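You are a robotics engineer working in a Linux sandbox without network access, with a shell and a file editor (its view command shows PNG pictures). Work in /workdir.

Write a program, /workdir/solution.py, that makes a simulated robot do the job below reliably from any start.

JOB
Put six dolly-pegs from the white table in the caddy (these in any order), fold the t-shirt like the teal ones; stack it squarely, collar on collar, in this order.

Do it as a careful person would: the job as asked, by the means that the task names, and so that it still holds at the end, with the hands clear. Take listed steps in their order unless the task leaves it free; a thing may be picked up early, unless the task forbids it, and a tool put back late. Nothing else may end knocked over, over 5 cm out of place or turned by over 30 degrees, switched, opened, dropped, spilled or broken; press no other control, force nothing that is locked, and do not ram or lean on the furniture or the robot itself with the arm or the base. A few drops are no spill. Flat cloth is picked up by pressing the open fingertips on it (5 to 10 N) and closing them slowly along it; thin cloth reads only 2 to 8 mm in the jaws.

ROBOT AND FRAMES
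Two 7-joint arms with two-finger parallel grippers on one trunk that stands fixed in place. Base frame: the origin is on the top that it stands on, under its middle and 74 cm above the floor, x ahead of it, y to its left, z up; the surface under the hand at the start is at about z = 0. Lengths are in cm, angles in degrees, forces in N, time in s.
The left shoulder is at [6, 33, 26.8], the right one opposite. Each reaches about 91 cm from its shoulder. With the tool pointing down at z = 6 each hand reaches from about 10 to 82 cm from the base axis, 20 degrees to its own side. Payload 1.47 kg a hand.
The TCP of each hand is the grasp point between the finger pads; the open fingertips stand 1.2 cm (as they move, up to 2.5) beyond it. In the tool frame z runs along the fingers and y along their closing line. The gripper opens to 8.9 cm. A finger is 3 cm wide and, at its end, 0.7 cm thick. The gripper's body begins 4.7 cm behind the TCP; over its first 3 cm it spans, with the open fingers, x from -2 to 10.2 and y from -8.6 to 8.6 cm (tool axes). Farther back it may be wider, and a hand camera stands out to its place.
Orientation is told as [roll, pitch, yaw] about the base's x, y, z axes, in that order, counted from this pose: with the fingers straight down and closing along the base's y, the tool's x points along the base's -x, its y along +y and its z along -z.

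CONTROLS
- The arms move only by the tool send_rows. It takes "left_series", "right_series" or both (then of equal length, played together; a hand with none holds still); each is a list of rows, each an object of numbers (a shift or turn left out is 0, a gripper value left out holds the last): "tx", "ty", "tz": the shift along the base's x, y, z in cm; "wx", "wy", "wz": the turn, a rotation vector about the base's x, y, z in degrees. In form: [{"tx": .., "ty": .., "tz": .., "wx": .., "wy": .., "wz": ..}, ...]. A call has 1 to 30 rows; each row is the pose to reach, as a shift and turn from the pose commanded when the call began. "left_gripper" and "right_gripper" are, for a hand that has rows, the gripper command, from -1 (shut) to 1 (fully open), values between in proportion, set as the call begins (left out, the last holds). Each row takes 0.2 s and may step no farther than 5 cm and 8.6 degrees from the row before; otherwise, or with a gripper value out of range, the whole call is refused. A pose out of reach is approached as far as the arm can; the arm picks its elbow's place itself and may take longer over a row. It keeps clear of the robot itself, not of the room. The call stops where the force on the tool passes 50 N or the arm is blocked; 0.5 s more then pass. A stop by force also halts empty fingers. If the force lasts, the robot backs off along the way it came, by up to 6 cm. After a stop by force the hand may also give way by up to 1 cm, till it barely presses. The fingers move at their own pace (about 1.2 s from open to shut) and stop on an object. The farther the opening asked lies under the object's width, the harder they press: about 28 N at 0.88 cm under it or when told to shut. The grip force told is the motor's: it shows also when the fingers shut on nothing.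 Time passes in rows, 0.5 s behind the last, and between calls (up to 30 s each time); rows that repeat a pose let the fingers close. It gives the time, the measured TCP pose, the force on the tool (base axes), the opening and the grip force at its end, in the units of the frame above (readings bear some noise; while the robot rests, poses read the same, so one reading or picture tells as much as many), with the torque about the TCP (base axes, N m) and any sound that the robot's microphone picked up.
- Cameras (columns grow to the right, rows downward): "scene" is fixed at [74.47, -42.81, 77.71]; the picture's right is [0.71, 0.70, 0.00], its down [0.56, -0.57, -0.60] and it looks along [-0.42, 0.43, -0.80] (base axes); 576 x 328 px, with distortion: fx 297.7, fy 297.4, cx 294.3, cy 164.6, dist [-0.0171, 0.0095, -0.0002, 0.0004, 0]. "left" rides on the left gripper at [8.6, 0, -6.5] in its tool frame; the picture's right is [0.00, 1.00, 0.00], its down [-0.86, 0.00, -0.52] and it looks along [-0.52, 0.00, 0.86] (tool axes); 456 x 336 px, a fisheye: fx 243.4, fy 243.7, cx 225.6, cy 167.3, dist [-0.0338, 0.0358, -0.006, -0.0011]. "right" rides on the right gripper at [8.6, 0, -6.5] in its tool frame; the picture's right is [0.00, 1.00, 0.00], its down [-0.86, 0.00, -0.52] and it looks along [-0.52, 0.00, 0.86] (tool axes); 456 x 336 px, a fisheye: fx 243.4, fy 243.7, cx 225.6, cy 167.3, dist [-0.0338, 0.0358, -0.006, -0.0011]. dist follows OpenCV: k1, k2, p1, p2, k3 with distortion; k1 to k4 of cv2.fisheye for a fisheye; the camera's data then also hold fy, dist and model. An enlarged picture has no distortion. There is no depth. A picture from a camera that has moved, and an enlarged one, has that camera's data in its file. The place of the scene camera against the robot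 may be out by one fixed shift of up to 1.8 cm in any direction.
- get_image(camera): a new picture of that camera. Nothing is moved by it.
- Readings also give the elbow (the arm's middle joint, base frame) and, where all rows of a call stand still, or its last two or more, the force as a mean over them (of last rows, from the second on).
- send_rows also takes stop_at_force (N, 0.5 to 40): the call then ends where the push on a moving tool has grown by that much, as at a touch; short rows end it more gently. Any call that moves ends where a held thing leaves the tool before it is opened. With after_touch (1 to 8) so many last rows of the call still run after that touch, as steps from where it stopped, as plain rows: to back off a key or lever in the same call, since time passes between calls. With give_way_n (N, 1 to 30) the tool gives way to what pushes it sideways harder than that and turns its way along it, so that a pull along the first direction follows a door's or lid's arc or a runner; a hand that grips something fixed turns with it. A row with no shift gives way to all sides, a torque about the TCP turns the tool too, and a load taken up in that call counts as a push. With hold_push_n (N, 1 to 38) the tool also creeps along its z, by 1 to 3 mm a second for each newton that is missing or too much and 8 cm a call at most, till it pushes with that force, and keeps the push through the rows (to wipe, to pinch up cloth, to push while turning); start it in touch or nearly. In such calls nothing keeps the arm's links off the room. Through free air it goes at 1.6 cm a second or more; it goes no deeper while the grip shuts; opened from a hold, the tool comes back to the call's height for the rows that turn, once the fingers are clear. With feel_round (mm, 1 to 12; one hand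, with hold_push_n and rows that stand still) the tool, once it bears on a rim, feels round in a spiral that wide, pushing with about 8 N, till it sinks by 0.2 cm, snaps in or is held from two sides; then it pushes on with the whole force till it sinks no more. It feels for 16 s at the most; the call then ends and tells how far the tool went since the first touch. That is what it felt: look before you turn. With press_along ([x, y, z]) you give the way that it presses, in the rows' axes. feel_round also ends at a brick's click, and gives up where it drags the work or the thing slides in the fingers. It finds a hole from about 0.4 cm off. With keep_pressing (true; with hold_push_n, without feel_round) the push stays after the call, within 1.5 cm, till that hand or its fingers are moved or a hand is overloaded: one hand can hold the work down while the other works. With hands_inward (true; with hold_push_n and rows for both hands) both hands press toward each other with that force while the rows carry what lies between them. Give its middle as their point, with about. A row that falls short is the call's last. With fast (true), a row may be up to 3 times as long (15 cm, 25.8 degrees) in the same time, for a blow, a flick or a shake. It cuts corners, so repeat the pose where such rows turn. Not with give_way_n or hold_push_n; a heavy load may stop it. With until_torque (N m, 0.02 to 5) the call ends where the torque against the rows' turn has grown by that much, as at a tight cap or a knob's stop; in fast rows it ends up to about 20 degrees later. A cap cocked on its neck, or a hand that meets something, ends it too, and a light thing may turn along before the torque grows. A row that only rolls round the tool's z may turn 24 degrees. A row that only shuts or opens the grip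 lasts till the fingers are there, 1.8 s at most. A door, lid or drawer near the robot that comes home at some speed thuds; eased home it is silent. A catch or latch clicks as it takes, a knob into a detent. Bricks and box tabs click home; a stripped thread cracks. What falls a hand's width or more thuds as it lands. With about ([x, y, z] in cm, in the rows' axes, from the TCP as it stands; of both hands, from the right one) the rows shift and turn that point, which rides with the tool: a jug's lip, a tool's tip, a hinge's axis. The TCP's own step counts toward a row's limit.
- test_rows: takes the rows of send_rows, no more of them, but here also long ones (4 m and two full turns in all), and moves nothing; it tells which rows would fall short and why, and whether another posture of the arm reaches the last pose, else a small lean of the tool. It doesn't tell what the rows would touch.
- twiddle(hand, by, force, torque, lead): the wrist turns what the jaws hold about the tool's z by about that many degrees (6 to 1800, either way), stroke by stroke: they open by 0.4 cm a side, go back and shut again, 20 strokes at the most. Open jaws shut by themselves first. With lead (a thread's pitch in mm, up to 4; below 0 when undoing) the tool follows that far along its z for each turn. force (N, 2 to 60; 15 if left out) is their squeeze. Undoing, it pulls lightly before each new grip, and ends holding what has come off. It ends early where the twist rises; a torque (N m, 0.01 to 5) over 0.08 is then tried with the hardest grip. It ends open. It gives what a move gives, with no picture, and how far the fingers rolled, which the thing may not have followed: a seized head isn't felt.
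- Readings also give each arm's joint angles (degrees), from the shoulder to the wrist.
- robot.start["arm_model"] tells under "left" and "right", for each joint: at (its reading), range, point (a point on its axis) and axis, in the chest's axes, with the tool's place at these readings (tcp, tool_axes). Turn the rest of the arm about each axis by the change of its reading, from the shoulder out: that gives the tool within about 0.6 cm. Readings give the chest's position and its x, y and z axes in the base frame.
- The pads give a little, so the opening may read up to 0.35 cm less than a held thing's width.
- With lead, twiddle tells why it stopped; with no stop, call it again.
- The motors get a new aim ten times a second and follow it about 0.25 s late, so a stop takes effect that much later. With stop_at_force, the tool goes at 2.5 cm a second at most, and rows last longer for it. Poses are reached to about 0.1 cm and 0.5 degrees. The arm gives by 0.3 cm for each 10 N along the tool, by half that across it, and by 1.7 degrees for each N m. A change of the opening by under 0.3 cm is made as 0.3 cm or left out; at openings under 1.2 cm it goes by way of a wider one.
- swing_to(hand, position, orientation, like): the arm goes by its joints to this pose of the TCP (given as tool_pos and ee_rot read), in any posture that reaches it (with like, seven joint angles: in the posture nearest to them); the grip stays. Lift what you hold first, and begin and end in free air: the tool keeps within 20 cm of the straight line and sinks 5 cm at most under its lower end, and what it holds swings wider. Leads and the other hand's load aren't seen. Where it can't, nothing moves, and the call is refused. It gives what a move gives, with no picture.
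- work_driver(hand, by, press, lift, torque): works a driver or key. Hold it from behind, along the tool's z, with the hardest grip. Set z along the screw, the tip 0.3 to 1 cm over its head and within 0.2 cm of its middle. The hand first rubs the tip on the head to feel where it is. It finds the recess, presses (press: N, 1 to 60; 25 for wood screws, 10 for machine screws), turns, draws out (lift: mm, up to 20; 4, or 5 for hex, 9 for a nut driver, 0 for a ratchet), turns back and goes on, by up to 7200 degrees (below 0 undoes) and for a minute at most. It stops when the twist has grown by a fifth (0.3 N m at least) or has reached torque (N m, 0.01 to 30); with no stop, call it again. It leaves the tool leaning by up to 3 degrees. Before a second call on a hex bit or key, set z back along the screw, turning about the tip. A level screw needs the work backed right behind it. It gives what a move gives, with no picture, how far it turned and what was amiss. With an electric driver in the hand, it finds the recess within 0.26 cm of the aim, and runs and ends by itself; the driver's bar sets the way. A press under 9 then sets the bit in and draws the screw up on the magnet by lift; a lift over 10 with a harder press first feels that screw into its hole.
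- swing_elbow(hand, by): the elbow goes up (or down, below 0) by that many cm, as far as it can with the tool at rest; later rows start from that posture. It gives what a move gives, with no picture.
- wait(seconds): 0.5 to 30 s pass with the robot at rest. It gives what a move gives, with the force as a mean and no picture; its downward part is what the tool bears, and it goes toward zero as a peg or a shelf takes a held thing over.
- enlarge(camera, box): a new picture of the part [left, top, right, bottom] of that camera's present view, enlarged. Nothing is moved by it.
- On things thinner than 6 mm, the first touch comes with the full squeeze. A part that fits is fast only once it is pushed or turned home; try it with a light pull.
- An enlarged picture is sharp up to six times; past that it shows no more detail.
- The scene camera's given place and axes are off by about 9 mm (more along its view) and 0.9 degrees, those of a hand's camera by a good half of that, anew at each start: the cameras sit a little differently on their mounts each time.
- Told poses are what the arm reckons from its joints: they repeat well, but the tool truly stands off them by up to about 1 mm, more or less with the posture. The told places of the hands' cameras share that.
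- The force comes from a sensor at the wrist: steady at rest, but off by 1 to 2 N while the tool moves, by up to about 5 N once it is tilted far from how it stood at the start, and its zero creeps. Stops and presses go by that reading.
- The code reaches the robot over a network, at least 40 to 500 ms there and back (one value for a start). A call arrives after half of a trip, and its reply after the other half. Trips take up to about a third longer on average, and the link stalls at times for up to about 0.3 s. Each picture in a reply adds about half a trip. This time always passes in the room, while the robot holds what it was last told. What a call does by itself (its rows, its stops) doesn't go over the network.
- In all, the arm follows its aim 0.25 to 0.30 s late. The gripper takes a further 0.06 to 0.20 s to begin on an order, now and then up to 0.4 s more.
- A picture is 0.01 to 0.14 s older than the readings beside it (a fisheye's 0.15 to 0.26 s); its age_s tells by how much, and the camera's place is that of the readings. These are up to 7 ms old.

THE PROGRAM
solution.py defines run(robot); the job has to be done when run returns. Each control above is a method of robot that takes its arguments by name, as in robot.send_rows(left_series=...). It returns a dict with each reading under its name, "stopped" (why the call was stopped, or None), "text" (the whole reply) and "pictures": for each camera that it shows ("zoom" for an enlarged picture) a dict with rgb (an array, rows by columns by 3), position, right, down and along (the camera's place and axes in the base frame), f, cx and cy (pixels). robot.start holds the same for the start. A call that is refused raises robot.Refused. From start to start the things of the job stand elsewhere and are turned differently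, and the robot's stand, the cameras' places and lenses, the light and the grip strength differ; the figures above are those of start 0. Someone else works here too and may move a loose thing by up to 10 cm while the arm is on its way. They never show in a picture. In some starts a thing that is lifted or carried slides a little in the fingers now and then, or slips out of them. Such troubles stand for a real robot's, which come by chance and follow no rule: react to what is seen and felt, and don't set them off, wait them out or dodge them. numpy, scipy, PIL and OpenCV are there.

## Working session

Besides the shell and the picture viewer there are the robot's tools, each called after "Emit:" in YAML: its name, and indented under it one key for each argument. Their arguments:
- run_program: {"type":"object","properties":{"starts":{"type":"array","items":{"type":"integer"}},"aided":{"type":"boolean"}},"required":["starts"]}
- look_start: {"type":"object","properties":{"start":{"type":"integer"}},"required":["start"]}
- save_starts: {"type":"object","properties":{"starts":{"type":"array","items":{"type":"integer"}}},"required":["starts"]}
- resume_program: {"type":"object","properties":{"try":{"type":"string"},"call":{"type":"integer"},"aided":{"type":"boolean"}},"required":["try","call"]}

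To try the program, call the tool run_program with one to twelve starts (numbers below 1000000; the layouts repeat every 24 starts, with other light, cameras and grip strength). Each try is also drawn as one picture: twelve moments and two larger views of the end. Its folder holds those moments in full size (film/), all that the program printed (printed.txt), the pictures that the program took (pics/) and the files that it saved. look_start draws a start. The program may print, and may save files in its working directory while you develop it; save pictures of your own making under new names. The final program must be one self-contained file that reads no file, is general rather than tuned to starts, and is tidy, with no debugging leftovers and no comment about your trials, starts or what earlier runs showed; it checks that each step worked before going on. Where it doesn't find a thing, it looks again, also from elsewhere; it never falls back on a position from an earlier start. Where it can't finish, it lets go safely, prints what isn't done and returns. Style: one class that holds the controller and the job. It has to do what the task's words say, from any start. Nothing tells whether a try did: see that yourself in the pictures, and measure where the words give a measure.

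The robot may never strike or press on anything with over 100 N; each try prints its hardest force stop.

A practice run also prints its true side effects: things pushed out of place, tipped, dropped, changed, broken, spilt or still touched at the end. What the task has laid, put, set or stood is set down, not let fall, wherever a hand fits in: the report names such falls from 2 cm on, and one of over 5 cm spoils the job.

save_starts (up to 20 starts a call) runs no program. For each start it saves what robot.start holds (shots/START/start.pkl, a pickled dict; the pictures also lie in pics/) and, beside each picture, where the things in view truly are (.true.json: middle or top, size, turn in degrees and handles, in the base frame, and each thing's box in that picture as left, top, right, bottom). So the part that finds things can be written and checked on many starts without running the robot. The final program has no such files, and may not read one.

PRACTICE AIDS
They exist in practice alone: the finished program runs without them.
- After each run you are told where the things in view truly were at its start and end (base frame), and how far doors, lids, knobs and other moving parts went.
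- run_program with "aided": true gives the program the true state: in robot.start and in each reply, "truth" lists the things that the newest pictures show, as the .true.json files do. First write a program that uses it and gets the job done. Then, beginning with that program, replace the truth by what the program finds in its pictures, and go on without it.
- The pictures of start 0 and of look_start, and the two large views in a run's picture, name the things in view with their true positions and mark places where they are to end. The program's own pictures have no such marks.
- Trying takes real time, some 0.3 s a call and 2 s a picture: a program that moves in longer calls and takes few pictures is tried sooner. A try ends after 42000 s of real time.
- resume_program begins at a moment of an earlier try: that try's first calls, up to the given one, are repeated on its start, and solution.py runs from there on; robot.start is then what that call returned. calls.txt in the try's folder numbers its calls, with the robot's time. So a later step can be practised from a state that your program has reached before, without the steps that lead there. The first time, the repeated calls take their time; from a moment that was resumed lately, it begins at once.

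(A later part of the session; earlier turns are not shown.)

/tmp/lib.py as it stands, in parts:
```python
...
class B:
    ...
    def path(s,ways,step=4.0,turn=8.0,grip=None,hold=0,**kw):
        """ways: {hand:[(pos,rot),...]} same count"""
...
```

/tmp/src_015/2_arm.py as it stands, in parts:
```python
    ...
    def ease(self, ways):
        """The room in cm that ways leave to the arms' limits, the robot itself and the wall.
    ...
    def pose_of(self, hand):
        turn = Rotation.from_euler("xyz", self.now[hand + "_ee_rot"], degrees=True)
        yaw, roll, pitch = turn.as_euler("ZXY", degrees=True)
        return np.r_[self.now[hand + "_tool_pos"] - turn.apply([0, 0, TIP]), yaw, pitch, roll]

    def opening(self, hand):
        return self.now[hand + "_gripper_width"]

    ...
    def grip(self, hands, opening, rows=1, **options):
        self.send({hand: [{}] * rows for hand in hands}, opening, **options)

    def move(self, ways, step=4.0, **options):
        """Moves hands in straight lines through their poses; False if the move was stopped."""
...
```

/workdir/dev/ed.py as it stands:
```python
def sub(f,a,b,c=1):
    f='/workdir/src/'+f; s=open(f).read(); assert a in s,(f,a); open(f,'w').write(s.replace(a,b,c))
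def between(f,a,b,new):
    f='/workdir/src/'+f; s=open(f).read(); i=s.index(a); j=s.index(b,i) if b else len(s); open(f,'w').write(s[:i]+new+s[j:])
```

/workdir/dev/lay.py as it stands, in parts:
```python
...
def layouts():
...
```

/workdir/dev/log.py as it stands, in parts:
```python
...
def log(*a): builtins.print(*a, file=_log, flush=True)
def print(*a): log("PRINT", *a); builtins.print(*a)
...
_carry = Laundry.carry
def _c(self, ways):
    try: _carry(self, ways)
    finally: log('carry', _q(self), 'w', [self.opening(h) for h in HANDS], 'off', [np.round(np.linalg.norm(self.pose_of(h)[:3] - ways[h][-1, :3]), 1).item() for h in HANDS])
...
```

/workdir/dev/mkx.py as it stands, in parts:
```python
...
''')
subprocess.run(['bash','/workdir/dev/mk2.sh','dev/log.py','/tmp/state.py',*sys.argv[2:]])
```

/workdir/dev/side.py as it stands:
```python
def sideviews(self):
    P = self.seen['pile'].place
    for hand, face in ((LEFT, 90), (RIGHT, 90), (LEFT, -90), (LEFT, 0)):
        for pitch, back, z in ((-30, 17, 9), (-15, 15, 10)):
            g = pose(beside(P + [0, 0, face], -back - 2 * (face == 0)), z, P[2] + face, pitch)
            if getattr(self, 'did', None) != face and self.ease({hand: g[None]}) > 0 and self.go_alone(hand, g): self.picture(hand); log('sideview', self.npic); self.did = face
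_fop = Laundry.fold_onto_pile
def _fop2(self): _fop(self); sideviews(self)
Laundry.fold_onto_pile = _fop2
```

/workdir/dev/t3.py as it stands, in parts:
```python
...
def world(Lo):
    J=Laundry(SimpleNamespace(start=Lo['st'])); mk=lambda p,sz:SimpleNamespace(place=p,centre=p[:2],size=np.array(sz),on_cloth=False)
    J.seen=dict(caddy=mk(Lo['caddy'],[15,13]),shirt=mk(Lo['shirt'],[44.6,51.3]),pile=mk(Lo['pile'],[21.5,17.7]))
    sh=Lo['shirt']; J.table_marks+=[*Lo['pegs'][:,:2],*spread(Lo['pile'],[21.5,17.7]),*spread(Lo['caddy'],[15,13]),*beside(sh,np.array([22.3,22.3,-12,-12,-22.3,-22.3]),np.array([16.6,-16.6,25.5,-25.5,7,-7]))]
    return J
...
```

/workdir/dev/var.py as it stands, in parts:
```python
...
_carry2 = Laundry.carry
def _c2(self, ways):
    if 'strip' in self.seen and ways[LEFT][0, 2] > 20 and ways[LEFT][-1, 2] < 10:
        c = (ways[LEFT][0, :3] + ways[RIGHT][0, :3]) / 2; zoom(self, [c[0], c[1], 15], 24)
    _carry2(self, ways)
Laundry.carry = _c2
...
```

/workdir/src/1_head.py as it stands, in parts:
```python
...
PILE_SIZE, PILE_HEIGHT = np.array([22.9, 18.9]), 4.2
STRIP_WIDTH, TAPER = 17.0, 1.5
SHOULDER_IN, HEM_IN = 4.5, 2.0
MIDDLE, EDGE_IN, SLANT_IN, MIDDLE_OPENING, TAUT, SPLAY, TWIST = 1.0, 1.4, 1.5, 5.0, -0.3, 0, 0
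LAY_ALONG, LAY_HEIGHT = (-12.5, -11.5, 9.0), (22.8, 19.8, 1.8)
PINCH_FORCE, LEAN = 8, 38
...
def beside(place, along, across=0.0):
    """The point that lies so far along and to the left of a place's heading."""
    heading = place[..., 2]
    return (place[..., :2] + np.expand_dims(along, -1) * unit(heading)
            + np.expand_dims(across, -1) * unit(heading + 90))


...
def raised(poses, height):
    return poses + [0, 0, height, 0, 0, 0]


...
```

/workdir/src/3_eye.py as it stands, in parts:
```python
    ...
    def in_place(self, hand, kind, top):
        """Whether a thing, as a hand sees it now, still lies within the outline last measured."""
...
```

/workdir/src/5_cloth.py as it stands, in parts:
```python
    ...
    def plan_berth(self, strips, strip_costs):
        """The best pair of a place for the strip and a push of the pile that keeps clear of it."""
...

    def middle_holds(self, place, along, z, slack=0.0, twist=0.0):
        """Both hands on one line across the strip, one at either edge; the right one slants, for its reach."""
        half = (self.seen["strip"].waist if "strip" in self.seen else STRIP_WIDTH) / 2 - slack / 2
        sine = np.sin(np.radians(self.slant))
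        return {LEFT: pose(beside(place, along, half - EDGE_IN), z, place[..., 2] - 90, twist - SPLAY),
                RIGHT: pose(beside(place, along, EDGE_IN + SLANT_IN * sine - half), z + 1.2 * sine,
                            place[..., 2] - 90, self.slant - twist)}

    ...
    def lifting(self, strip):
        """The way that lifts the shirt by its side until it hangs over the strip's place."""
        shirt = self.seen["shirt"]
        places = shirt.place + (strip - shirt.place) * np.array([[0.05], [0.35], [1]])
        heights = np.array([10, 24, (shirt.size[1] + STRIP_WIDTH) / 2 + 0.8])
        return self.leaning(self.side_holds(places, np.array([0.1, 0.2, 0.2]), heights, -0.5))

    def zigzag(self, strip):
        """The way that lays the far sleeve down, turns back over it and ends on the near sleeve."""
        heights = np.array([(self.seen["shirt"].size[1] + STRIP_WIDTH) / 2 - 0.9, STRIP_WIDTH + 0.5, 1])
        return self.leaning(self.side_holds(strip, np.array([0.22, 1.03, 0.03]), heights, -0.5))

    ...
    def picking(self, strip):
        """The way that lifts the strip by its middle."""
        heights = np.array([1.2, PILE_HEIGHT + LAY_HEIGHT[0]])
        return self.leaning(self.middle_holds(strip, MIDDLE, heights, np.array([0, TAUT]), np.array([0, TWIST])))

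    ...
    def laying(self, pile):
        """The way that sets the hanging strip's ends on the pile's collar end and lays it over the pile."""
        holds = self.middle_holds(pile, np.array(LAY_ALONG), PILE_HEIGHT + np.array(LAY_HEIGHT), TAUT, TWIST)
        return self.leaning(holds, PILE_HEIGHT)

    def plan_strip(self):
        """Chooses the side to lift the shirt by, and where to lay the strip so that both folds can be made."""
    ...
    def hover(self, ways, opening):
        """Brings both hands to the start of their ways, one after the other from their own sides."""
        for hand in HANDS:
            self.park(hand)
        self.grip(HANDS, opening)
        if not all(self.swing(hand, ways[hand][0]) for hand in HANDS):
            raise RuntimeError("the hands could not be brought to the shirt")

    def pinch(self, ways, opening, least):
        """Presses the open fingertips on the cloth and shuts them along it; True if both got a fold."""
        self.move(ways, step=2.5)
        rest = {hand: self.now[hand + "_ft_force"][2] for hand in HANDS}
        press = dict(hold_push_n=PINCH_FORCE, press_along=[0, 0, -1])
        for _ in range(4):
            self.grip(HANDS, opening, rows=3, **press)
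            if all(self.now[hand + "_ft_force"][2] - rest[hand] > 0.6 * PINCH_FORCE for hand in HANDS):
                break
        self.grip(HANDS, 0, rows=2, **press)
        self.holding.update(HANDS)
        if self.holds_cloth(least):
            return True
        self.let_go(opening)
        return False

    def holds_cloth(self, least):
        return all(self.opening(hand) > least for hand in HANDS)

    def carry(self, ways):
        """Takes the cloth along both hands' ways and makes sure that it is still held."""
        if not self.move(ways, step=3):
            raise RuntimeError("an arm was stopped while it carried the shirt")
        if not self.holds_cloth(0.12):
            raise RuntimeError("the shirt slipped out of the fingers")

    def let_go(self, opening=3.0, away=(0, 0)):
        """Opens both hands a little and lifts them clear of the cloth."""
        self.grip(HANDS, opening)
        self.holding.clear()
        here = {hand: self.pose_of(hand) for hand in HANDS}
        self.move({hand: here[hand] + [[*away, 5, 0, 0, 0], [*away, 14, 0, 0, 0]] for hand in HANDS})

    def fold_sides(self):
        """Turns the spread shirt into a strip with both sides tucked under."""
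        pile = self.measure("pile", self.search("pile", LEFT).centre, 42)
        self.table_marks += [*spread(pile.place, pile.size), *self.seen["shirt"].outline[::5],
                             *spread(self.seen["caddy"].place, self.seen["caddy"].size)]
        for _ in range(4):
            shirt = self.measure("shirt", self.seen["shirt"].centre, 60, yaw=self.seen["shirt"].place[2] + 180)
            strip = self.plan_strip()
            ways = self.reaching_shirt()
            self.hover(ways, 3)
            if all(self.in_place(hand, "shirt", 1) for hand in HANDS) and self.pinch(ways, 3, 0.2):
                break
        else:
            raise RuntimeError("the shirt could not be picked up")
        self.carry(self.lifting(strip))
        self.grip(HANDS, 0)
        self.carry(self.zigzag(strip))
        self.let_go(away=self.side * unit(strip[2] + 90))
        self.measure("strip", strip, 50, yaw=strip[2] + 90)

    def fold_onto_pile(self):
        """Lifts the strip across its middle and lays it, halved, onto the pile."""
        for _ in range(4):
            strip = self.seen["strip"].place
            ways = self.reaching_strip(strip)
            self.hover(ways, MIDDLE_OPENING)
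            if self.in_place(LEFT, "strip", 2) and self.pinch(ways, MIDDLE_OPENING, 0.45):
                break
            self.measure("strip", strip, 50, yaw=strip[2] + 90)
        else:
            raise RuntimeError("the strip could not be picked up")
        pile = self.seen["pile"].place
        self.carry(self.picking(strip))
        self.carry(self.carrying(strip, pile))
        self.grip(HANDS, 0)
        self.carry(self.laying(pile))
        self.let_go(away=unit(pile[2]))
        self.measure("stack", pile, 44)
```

View /tmp/o1.png

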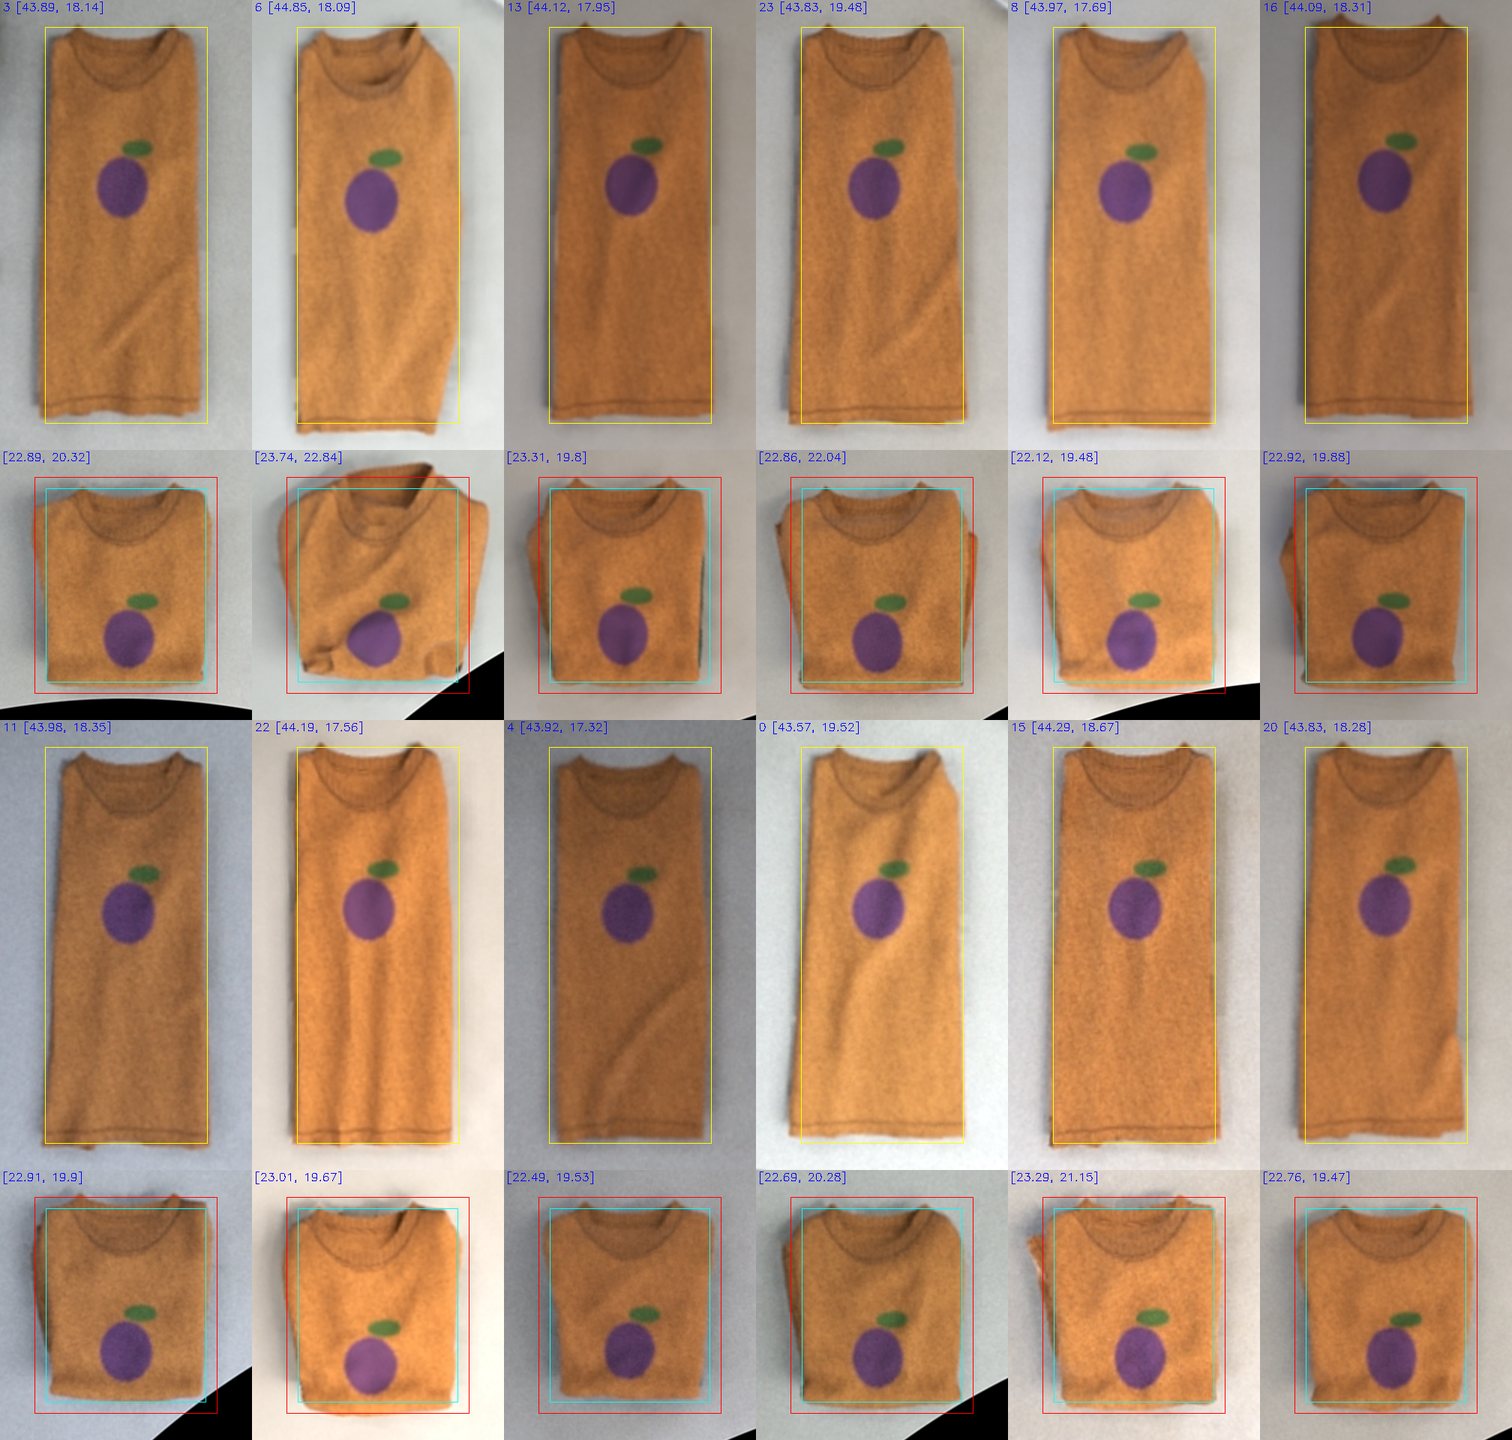

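View /tmp/o.png

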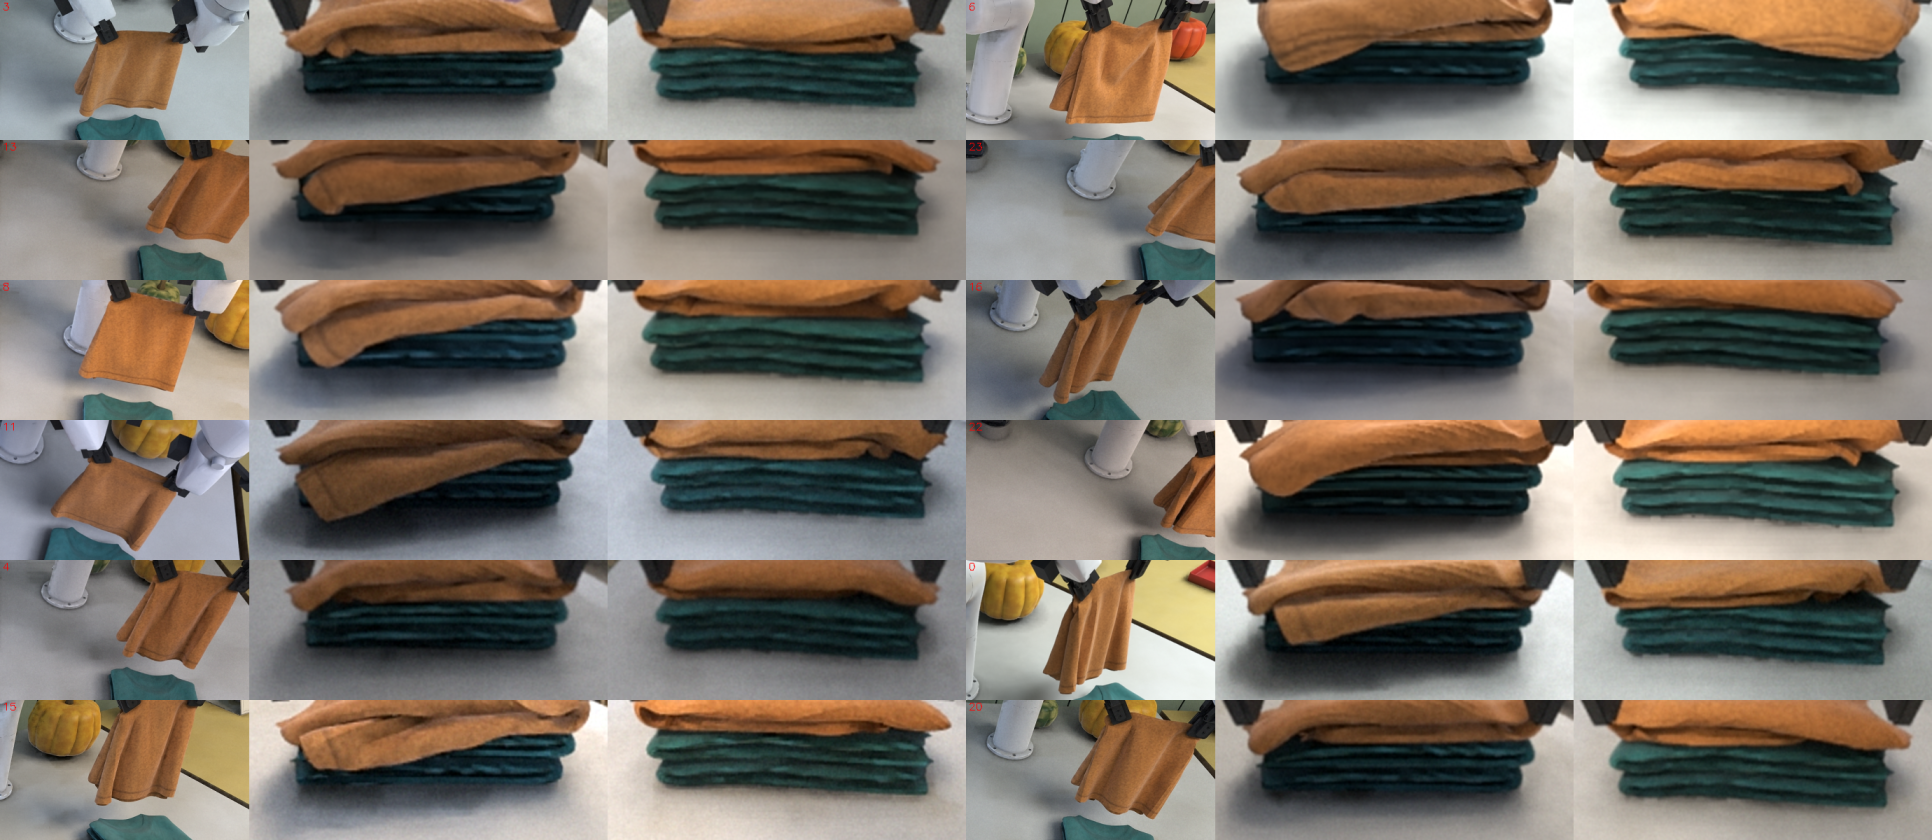

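```bash
cd /workdir && for r in 017 018; do for s in $(ls runs | grep "^${r}_start" | sed "s/${r}_start//" | sort -n); do echo -n "$r $s: "; grep -E "^pinch|^carry" runs/${r}_start$s/log.txt | sed -E 's/^pinch +-> (\w+).* w([0-9.]+) g([0-9.]+) \|.* w([0-9.]+) g([0-9.]+)/P \1 \2(\3) \4(\5)/; s/^carry.* w (\[[^]]*\]) off (.*)/\1/' | tr '\n' ' '; echo; done; done; cat dev/pick.py | head -20
```

```text
017 1: pinch  -> True  [0.44, 0.4] [0.44, 0.4] pinch  -> True  [0.64, 0.48] [0.64, 0.48] [0.64, 0.48] 
017 3: pinch  -> True  [0.37, 0.37] [0.37, 0.37] pinch  -> True  [0.59, 0.59] [0.59, 0.59] [0.59, 0.59] 
017 4: pinch  -> True  [0.4, 0.44] [0.4, 0.4] pinch  -> True  [0.64, 0.76] [0.64, 0.72] [0.64, 0.72] 
017 6: pinch  -> True  [0.37, 0.44] [0.37, 0.44] pinch  -> True  [0.59, 0.48] [0.59, 0.48] [0.59, 0.48] 
017 7: pinch  -> True  [0.41, 0.41] [0.41, 0.41] pinch  -> True  [0.65, 0.59] [0.59, 0.57] [0.59, 0.57] 
017 8: pinch  -> True  [0.38, 0.45] [0.38, 0.45] pinch  -> True  [0.63, 0.56] [0.63, 0.56] [0.63, 0.56] 
017 11: pinch  -> True  [0.49, 0.45] [0.49, 0.45] pinch  -> True  [0.59, 0.56] [0.56, 0.56] [0.56, 0.56] 
017 13: pinch  -> True  [0.51, 0.39] [0.51, 0.35] pinch  -> True  [0.62, 0.55] [0.62, 0.55] [0.62, 0.55] 
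017 15: pinch  -> True  [0.37, 0.44] [0.37, 0.44] pinch  -> True  [0.61, 0.51] [0.54, 0.48] [0.54, 0.48] 
017 16: pinch  -> True  [0.43, 0.41] [0.43, 0.41] pinch  -> True  [0.65, 0.65] [0.59, 0.65] [0.59, 0.59] 
017 20: pinch  -> True  [0.41, 0.35] [0.41, 0.35] pinch  -> True  [0.64, 0.64] [0.64, 0.64] [0.64, 0.64] 
017 23: pinch  -> True  [0.39, 0.44] [0.39, 0.44] pinch  -> True  [0.6, 0.65] [0.6, 0.6] [0.6, 0.6] 
018 0: pinch  -> True  [0.44, 0.37] [0.44, 0.37] pinch  -> True  [0.59, 0.63] [0.59, 0.63] [0.59, 0.63] 
018 3: pinch  -> True  [0.41, 0.33] [0.41, 0.33] pinch  -> True  [0.63, 0.63] [0.63, 0.63] [0.59, 0.63] 
018 4: pinch  -> True  [0.4, 0.4] [0.4, 0.4] pinch  -> True  [0.6, 0.6] [0.6, 0.6] [0.6, 0.6] 
018 6: pinch  -> True  [0.18, 0.41] [0.18, 0.41] pinch  -> True  [0.48, 0.44] [0.48, 0.44] [0.48, 0.44] 
018 8: pinch  -> True  [0.45, 0.45] [0.45, 0.38] pinch  -> True  [0.73, 0.66] [0.66, 0.66] [0.66, 0.66] 
018 11: pinch  -> True  [0.38, 0.45] [0.38, 0.38] pinch  -> True  [0.59, 0.59] [0.56, 0.53] [0.56, 0.53] 
018 13: pinch  -> True  [0.43, 0.35] [0.43, 0.35] pinch  -> True  [0.66, 0.59] [0.66, 0.59] [0.66, 0.59] 
018 15: pinch  -> True  [0.37, 0.37] [0.37, 0.37] pinch  -> True  [0.68, 0.51] [0.65, 0.48] [0.65, 0.48] 
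018 16: pinch  -> True  [0.41, 0.43] [0.41, 0.43] pinch  -> True  [0.68, 0.68] [0.68, 0.68] [0.68, 0.68] 
018 20: pinch  -> True  [0.41, 0.43] [0.41, 0.43] pinch  -> True  [0.55, 0.61] [0.55, 0.55] [0.55, 0.55] 
018 22: pinch  -> True  [0.36, 0.44] [0.36, 0.44] pinch  -> True  [0.64, 0.48] [0.64, 0.48] [0.64, 0.48] 
018 23: pinch  -> True  [0.44, 0.36] [0.44, 0.36] pinch  -> True  [0.52, 0.6] [0.52, 0.57] [0.52, 0.57] 
import sys,glob,os
from PIL import Image, ImageDraw
# pick.py cols width run:cam:idx[,idx..] ...
if os.path.exists('/tmp/o.png'): os.remove('/tmp/o.png')
cols=int(sys.argv[1]); w=int(sys.argv[2]); ims=[]
for a in sys.argv[3:]:
    r,c,ii=a.split(':'); d='/workdir/runs/'+r
    if not os.path.isdir(d): d=sorted(glob.glob(d+'*'))[0]
    fs=sorted(glob.glob(f'{d}/pics/*_{c}.png'))
    for i in ii.split(','):
        f=fs[int(i)]; im=Image.open(f).convert('RGB'); k=min(w/im.width,w*.75/im.height); im=im.resize((int(im.width*k),int(im.height*k)),Image.LANCZOS)
        ImageDraw.Draw(im).text((3,3),r+' '+os.path.basename(f),fill=(255,255,0)); ims.append(im)
h=max(i.height for i in ims); W=Image.new('RGB',(w*cols,h*((len(ims)+cols-1)//cols)))
for k,i in enumerate(ims): W.paste(i,(w*(k%cols),h*(k//cols)))
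W.save('/tmp/o.png')
```

View /workdir/runs/018_start6/film.png

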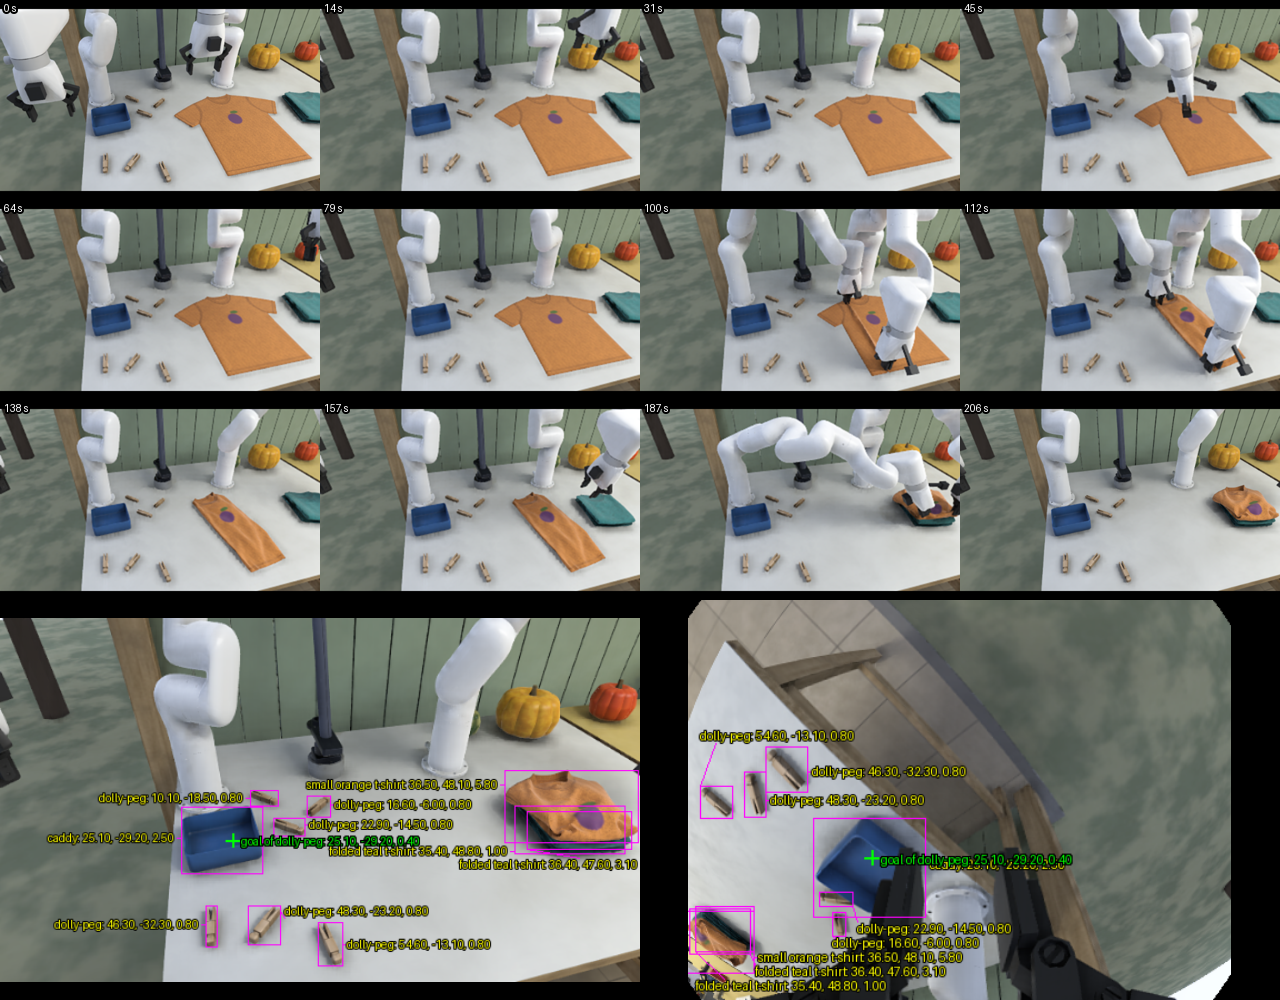

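```bash
cd /workdir && PYTHONPATH=dev python3 - <<'E'
from ed import *
sub('1_head.py','STRIP_WIDTH, TAPER = 17.0, 1.5','STRIP_WIDTH, TAPER = 16.6, 0.0\nZIG_STEP, SIDE_TAUT, OVER, SIDE_OPENING = 1.5, -0.5, 1.03, 3.0\nLAY_ACROSS = (0.0, 0.0, 0.0)')
sub('1_head.py','MIDDLE, EDGE_IN, SLANT_IN, MIDDLE_OPENING, TAUT, SPLAY, TWIST = 1.0, 1.4, 1.5, 5.0, -0.3, 0, 0','MIDDLE, LEFT_IN, RIGHT_IN, MIDDLE_OPENING, TAUT, SPLAY, TWIST = 1.0, 1.4, 3.2, 5.0, 0.4, 0, 0')
sub('5_cloth.py','def middle_holds(self, place, along, z, slack=0.0, twist=0.0):','def middle_holds(self, place, along, z, slack=0.0, twist=0.0, across=0.0):')
sub('5_cloth.py','beside(place, along, half - EDGE_IN)','beside(place, along, across + half - LEFT_IN)')
sub('5_cloth.py','beside(place, along, EDGE_IN + SLANT_IN * sine - half)','beside(place, along, across + RIGHT_IN - half)')
sub('5_cloth.py','PILE_HEIGHT + np.array(LAY_HEIGHT), TAUT, TWIST)','PILE_HEIGHT + np.array(LAY_HEIGHT), TAUT, TWIST, np.array(LAY_ACROSS))')
sub('5_cloth.py','''np.array([0.22, 1.03, 0.03]), heights, -0.5))''','''np.array([0.22, OVER, 0.03]), heights, SIDE_TAUT))''')
sub('5_cloth.py','np.array([0.1, 0.2, 0.2]), heights, -0.5))','np.array([0.1, 0.2, 0.2]), heights, SIDE_TAUT))')
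sub('5_cloth.py','''    def carry(self, ways):''','''    def carry(self, ways, step=3.0):''')
sub('5_cloth.py','if not self.move(ways, step=3):','if not self.move(ways, step=step):')
sub('5_cloth.py','self.carry(self.zigzag(strip))','self.carry(self.zigzag(strip), ZIG_STEP)')
sub('5_cloth.py','''self.hover(ways, 3)
            if all(self.in_place(hand, "shirt", 1) for hand in HANDS) and self.pinch(ways, 3, 0.2):''','''self.hover(ways, SIDE_OPENING)
            if all(self.in_place(hand, "shirt", 1) for hand in HANDS) and self.pinch(ways, SIDE_OPENING, 0.29):''')
between('5_cloth.py','    def pinch(self','    def carry(self','''    def pinch(self, ways, opening, least):
        """Presses the open fingertips on the cloth and shuts them along it; True if both got a fold.

        A fold thinner than least lacks the lower layers, and is spread out and pinched again.
        """
        self.move(ways, step=2.5)
        rest = {hand: self.now[hand + "_ft_force"][2] for hand in HANDS}
        hands = HANDS
        for again in range(3):
            press = dict(hold_push_n=PINCH_FORCE + again, press_along=[0, 0, -1])
            for _ in range(4):
                self.grip(hands, opening + 0.7 * again, rows=3, **press)
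                if all(self.now[hand + "_ft_force"][2] - rest[hand] > 0.6 * PINCH_FORCE for hand in hands):
                    break
            self.grip(hands, 0, rows=2, **press)
            self.holding.update(hands)
            self.move({hand: raised(self.pose_of(hand), 0.6) for hand in hands})
            hands = [hand for hand in HANDS if self.opening(hand) < least]
            if not hands:
                break
        if self.holds_cloth(0.6 * least):
            return True
        self.let_go(opening)
        return False

    def holds_cloth(self, least):
        return all(self.opening(hand) > least for hand in HANDS)

''')
sub('5_cloth.py','self.pinch(ways, MIDDLE_OPENING, 0.45)','self.pinch(ways, MIDDLE_OPENING, 0.52)')
E
python3 - <<'E'
import re
for f,pairs in {'dev/log.py':[('def _c(self, ways):\n    try: _carry(self, ways)','def _c(self, ways, *a, **k):\n    try: _carry(self, ways, *a, **k)')],'dev/var.py':[('def _c2(self, ways):','def _c2(self, ways, *a, **k):'),('_carry2(self, ways)','_carry2(self, ways, *a, **k)')]}.items():
    s=open('/workdir/'+f).read()
    for a,b in pairs: assert a in s; s=s.replace(a,b)
    open('/workdir/'+f,'w').write(s)
E
cat dev/ed.py; sed -n '/def pinch/,/def carry/p' src/5_cloth.py | head -40; grep -B3 -A8 "hold_push" runs/018_start6/log.txt | cut -c1-260 | head -40
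```

```text
def sub(f,a,b,c=1):
    f='/workdir/src/'+f; s=open(f).read(); assert a in s,(f,a); open(f,'w').write(s.replace(a,b,c))
def between(f,a,b,new):
    f='/workdir/src/'+f; s=open(f).read(); i=s.index(a); j=s.index(b,i) if b else len(s); open(f,'w').write(s[:i]+new+s[j:])
    def pinch(self, ways, opening, least):
        """Presses the open fingertips on the cloth and shuts them along it; True if both got a fold.

        A fold thinner than least lacks the lower layers, and is spread out and pinched again.
        """
        self.move(ways, step=2.5)
        rest = {hand: self.now[hand + "_ft_force"][2] for hand in HANDS}
        hands = HANDS
        for again in range(3):
            press = dict(hold_push_n=PINCH_FORCE + again, press_along=[0, 0, -1])
            for _ in range(4):
                self.grip(hands, opening + 0.7 * again, rows=3, **press)
                if all(self.now[hand + "_ft_force"][2] - rest[hand] > 0.6 * PINCH_FORCE for hand in hands):
                    break
            self.grip(hands, 0, rows=2, **press)
            self.holding.update(hands)
            self.move({hand: raised(self.pose_of(hand), 0.6) for hand in hands})
            hands = [hand for hand in HANDS if self.opening(hand) < least]
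            if not hands:
                break
        if self.holds_cloth(0.6 * least):
            return True
        self.let_go(opening)
        return False

    def holds_cloth(self, least):
        return all(self.opening(hand) > least for hand in HANDS)

    def carry(self, ways, step=3.0):
  pic right 22
in_place ['right', 'shirt', 1] -> True 
  send 7 None {} [ 129 t=92] l [ 59.1  14.6   0.8 178.4   0.4  -0.3] F[0.3, -0.1, -0.1] w3.03 g0.1 | r [ 21.3  16.3   0.7 178.7   0.    0. ] F[0.2, 0.2, -0.2] w2.96 g0.1
  send 3 3 {'hold_push_n': 8, 'press_along': [0, 0, -1]} [ 160 t=94] l [ 59.3  14.6   0.2 178.5   0.5  -0.2] F[-1.8, 0.4, 7.5] w3.03 g0.5 | r [ 21.3  16.4   0.3 178.7   0.1  -0.2] F[-0.3, -1.3, 9.0] w3.0 g0.3
  send 2 0 {'hold_push_n': 8, 'press_along': [0, 0, -1]} [ 380 t=100] l [ 59.3  14.5   0.2 178.5   0.4  -0.1] F[-1.5, 0.7, 9.3] w0.59 g3.1 | r [ 21.4  16.5   0.2 178.6  -0.1  -0.2] F[0.6, -1.5, 8.7] w0.41 g7.1
pinch  -> True 
  send 16 None {} [ 505 t=105] l [  59.9   18.8   34.5 -171.3   -0.1    4.1] F[-0.1, -0.3, -0.4] w0.18 g28.3 | r [  22.    13.3   34.2 -171.7   -0.2    0.3] F[0.4, 0.1, -0.2] w0.41 g6.5
carry lq[14, 16, -2, 74, 4, 89, 21] rq[65, 3, 6, 90, 0, 87, 63] w [0.18, 0.41] off [0.6, 0.6]
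  send 1 0 {} [ 531 t=106] l [  59.9   18.8   34.5 -171.3   -0.1    4.1] F[-0.1, -0.2, -0.5] w0.18 g27.9 | r [  22.    13.3   34.2 -171.7   -0.2    0.3] F[0.3, 0.0, -0.1] w0.41 g6.3
  send 19 None {} [ 666 t=111] l [  60.7   15.8    1.  -171.3    0.3    0. ] F[-0.4, 0.1, 0.5] w0.18 g27.7 | r [  22.6   10.8    1.  -171.1    0.3    0. ] F[0.3, -0.1, 0.5] w0.41 g5.6
carry lq[19, 34, -2, 103, 1, 42, 25] rq[67, 18, 3, 129, -2, 32, 62] w [0.18, 0.41] off [0.1, 0.0]
  send 1 3.0 {} [ 710 t=112] l [  60.6   15.8    1.  -171.4    0.1   -0.1] F[0.1, -0.8, 0.3] w3.0 g0.0 | r [  22.6   10.8    1.  -171.1    0.3    0. ] F[0.4, 0.1, 0.4] w3.0 g0.1
  send 5 None {} [ 743 t=114] l [  60.8   14.8   15.  -171.4    0.1   -0.1] F[0.7, 0.0, -0.1] w3.0 g0.1 | r [  22.7    9.8   15.  -171.1    0.4    0. ] F[0.2, -0.3, 0.0] w3.0 g0.0
--
  pic left 28
in_place ['left', 'strip', 2] -> True 
  send 10 None {} [ 819 t=165] l [ 38.3  28.6   1.2 -81.8  -0.3   0. ] F[0.3, -0.4, 0.4] w4.96 g0.0 | r [ 40.4  14.3   1.8 -81.6  30.1   0.4] F[0.4, -0.4, 0.4] w5.0 g0.0
  send 3 5.0 {'hold_push_n': 8, 'press_along': [0, 0, -1]} [ 864 t=166] l [ 38.4  28.6   0.3 -81.8  -0.3   0. ] F[0.1, -0.5, 0.6] w4.96 g0.4 | r [ 40.4  14.4   1.  -81.6  30.1   0.5] F[0.8, 0.5, 1.5] w5.0 g0.0
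  send 3 5.0 {'hold_push_n': 8, 'press_along': [0, 0, -1]} [ 923 t=168] l [ 38.5  28.6   0.  -81.8  -0.3   0. ] F[-2.1, 0.1, 10.4] w5.03 g2.2 | r [ 40.4  14.4   0.8 -81.5  30.2   0.4] F[-0.6, -1.1, 7.8] w5.03 g1.2
  send 2 0 {'hold_push_n': 8, 'press_along': [0, 0, -1]} [1187 t=174] l [ 38.6  28.5   0.2 -81.8  -0.4   0.2] F[-0.2, -0.7, 6.7] w0.48 g3.9 | r [ 40.5  14.5   1.  -81.6  30.5   0.6] F[0.1, -0.3, 7.7] w0.48 g5.0
pinch  -> True 
  send 10 None {} [1306 t=177] l [ 38.2  28.2  26.7 -81.4   0.2 -15.3] F[0.1, -0.1, -0.2] w0.48 g3.8 | r [ 40.3  14.6  27.1 -82.   29.6  10.4] F[0.4, 0.5, 0.4] w0.44 g3.8
carry lq[0, -16, 5, 121, 5, 90, 102] rq[48, 1, 2, 116, 25, 39, -67] w [0.48, 0.44] off [0.4, 0.5]
  send 13 None {} [1422 t=180] l [ 25.3  56.3  26.9 -98.3  -0.1 -10.7] F[0.0, -0.4, -0.7] w0.48 g3.4 | r [ 23.4  43.   27.7 -98.   30.    3.1] F[0.8, 0.0, 0.3] w0.44 g3.9
carry lq[-14, -32, -23, 132, -19, 87, 52] rq[76, 39, 3, 61, -3, 49, -4] w [0.48, 0.44] off [0.1, 0.1]
  send 1 0 {} [1454 t=181] l [ 25.3  56.3  26.9 -98.2   0.  -10.8] F[0.5, -0.6, -0.7] w0.48 g3.9 | r [ 23.5  43.   27.6 -98.   30.1   3.1] F[0.4, 0.2, 0.1] w0.44 g3.6
  pic zoom 29
zoomview 29
```

```bash
cd /workdir && PYTHONPATH=dev python3 - <<'E'
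from ed import *
sub('5_cloth.py','self.move({hand: raised(self.pose_of(hand), 0.6) for hand in hands})','self.move({hand: [raised(self.pose_of(hand), 0.8)] * 3 for hand in hands})')
E
cat > /tmp/v.py <<'E'
VARIANTS = {}
for i, lay in enumerate([3, 6, 13, 23, 8, 16, 11, 22, 4, 0, 15, 20]):
    l, r, s = [(1.4, 3.2, 30), (1.4, 4.2, 30), (2.4, 3.7, 35), (3.0, 4.5, 42)][i // 3]
    VARIANTS[lay] = dict(LEFT_IN=l, RIGHT_IN=r, SLANT=s, TAUT=(0.0, 0.4, 0.8)[i % 3], **[{}, dict(OVER=1.12, SIDE_OPENING=4.0)][i % 2])
E
cat > dev/t5.py <<'E'
import sys,time,glob; sys.path.insert(0,'/workdir/dev'); from lay import layouts
exec(open('/workdir/dev/t3.py').read().split("if __name__")[0]); exec(open('/tmp/v.py').read()); G=dict(globals())
for s,Lo in layouts().items():
    if s not in VARIANTS: continue
    globals().update({k:G[k] for v in VARIANTS.values() for k in v if k in G}); globals().update(VARIANTS[s]); J=world(Lo); J.slant=VARIANTS[s].get('SLANT',J.slant)
    try:
        strip=J.plan_strip(); _,berth,poses=J.plan_berth(strip[None],np.zeros(1)); print(s,strip,berth,'pick %.1f lay %.1f'%(J.ease(J.picking(strip)),J.ease(J.laying(berth))))
    except RuntimeError as e: print(s,e)
E
OPENBLAS_NUM_THREADS=1 python3 dev/t5.py; bash dev/mk2.sh dev/log.py dev/side.py dev/var.py /tmp/v.py; for r in 013 015; do grep -E "^carry" runs/${r}_start6/log.txt | sed -E 's/^carry.* w (\[[^]]*\]) off (.*)/\1/' | tr '\n' ' '; echo; done
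```

```text
0 [41. 21. -0.] [ 41.  48. -17.] pick 1.8 lay 1.8
3 [42. 12. -0.] [49. 35. -3.] pick 2.0 lay 2.0
4 [44. 16.  1.] [ 47.  43. -15.] pick 1.6 lay 0.8
6 [39. 21. -1.] [ 35.  48. -12.] pick 2.0 lay 1.6
8 [43. 21.  2.] [34. 46. -4.] pick 1.0 lay 0.6
11 [44. 19. -0.] [40. 46. -9.] pick 1.6 lay 1.6
13 [39. 13.  2.] [ 50.  40. -17.] pick 1.9 lay 1.2
15 [44. 19. -0.] [ 42.  47. -20.] pick 1.8 lay 1.4
16 [38. 13.  1.] [45. 38. -2.] pick 1.0 lay 0.2
20 [44. 19. -0.] [ 46.  45. -16.] pick 1.8 lay 1.0
22 [40. 21.  2.] [ 41.  47. -18.] pick 1.6 lay 1.2
23 [36. 17.  4.] [37. 44. -3.] pick 1.0 lay 1.0

[0.52, 0.37] [0.52, 0.33] [0.63, 0.7] [0.59, 0.7] [0.59, 0.7] 
```

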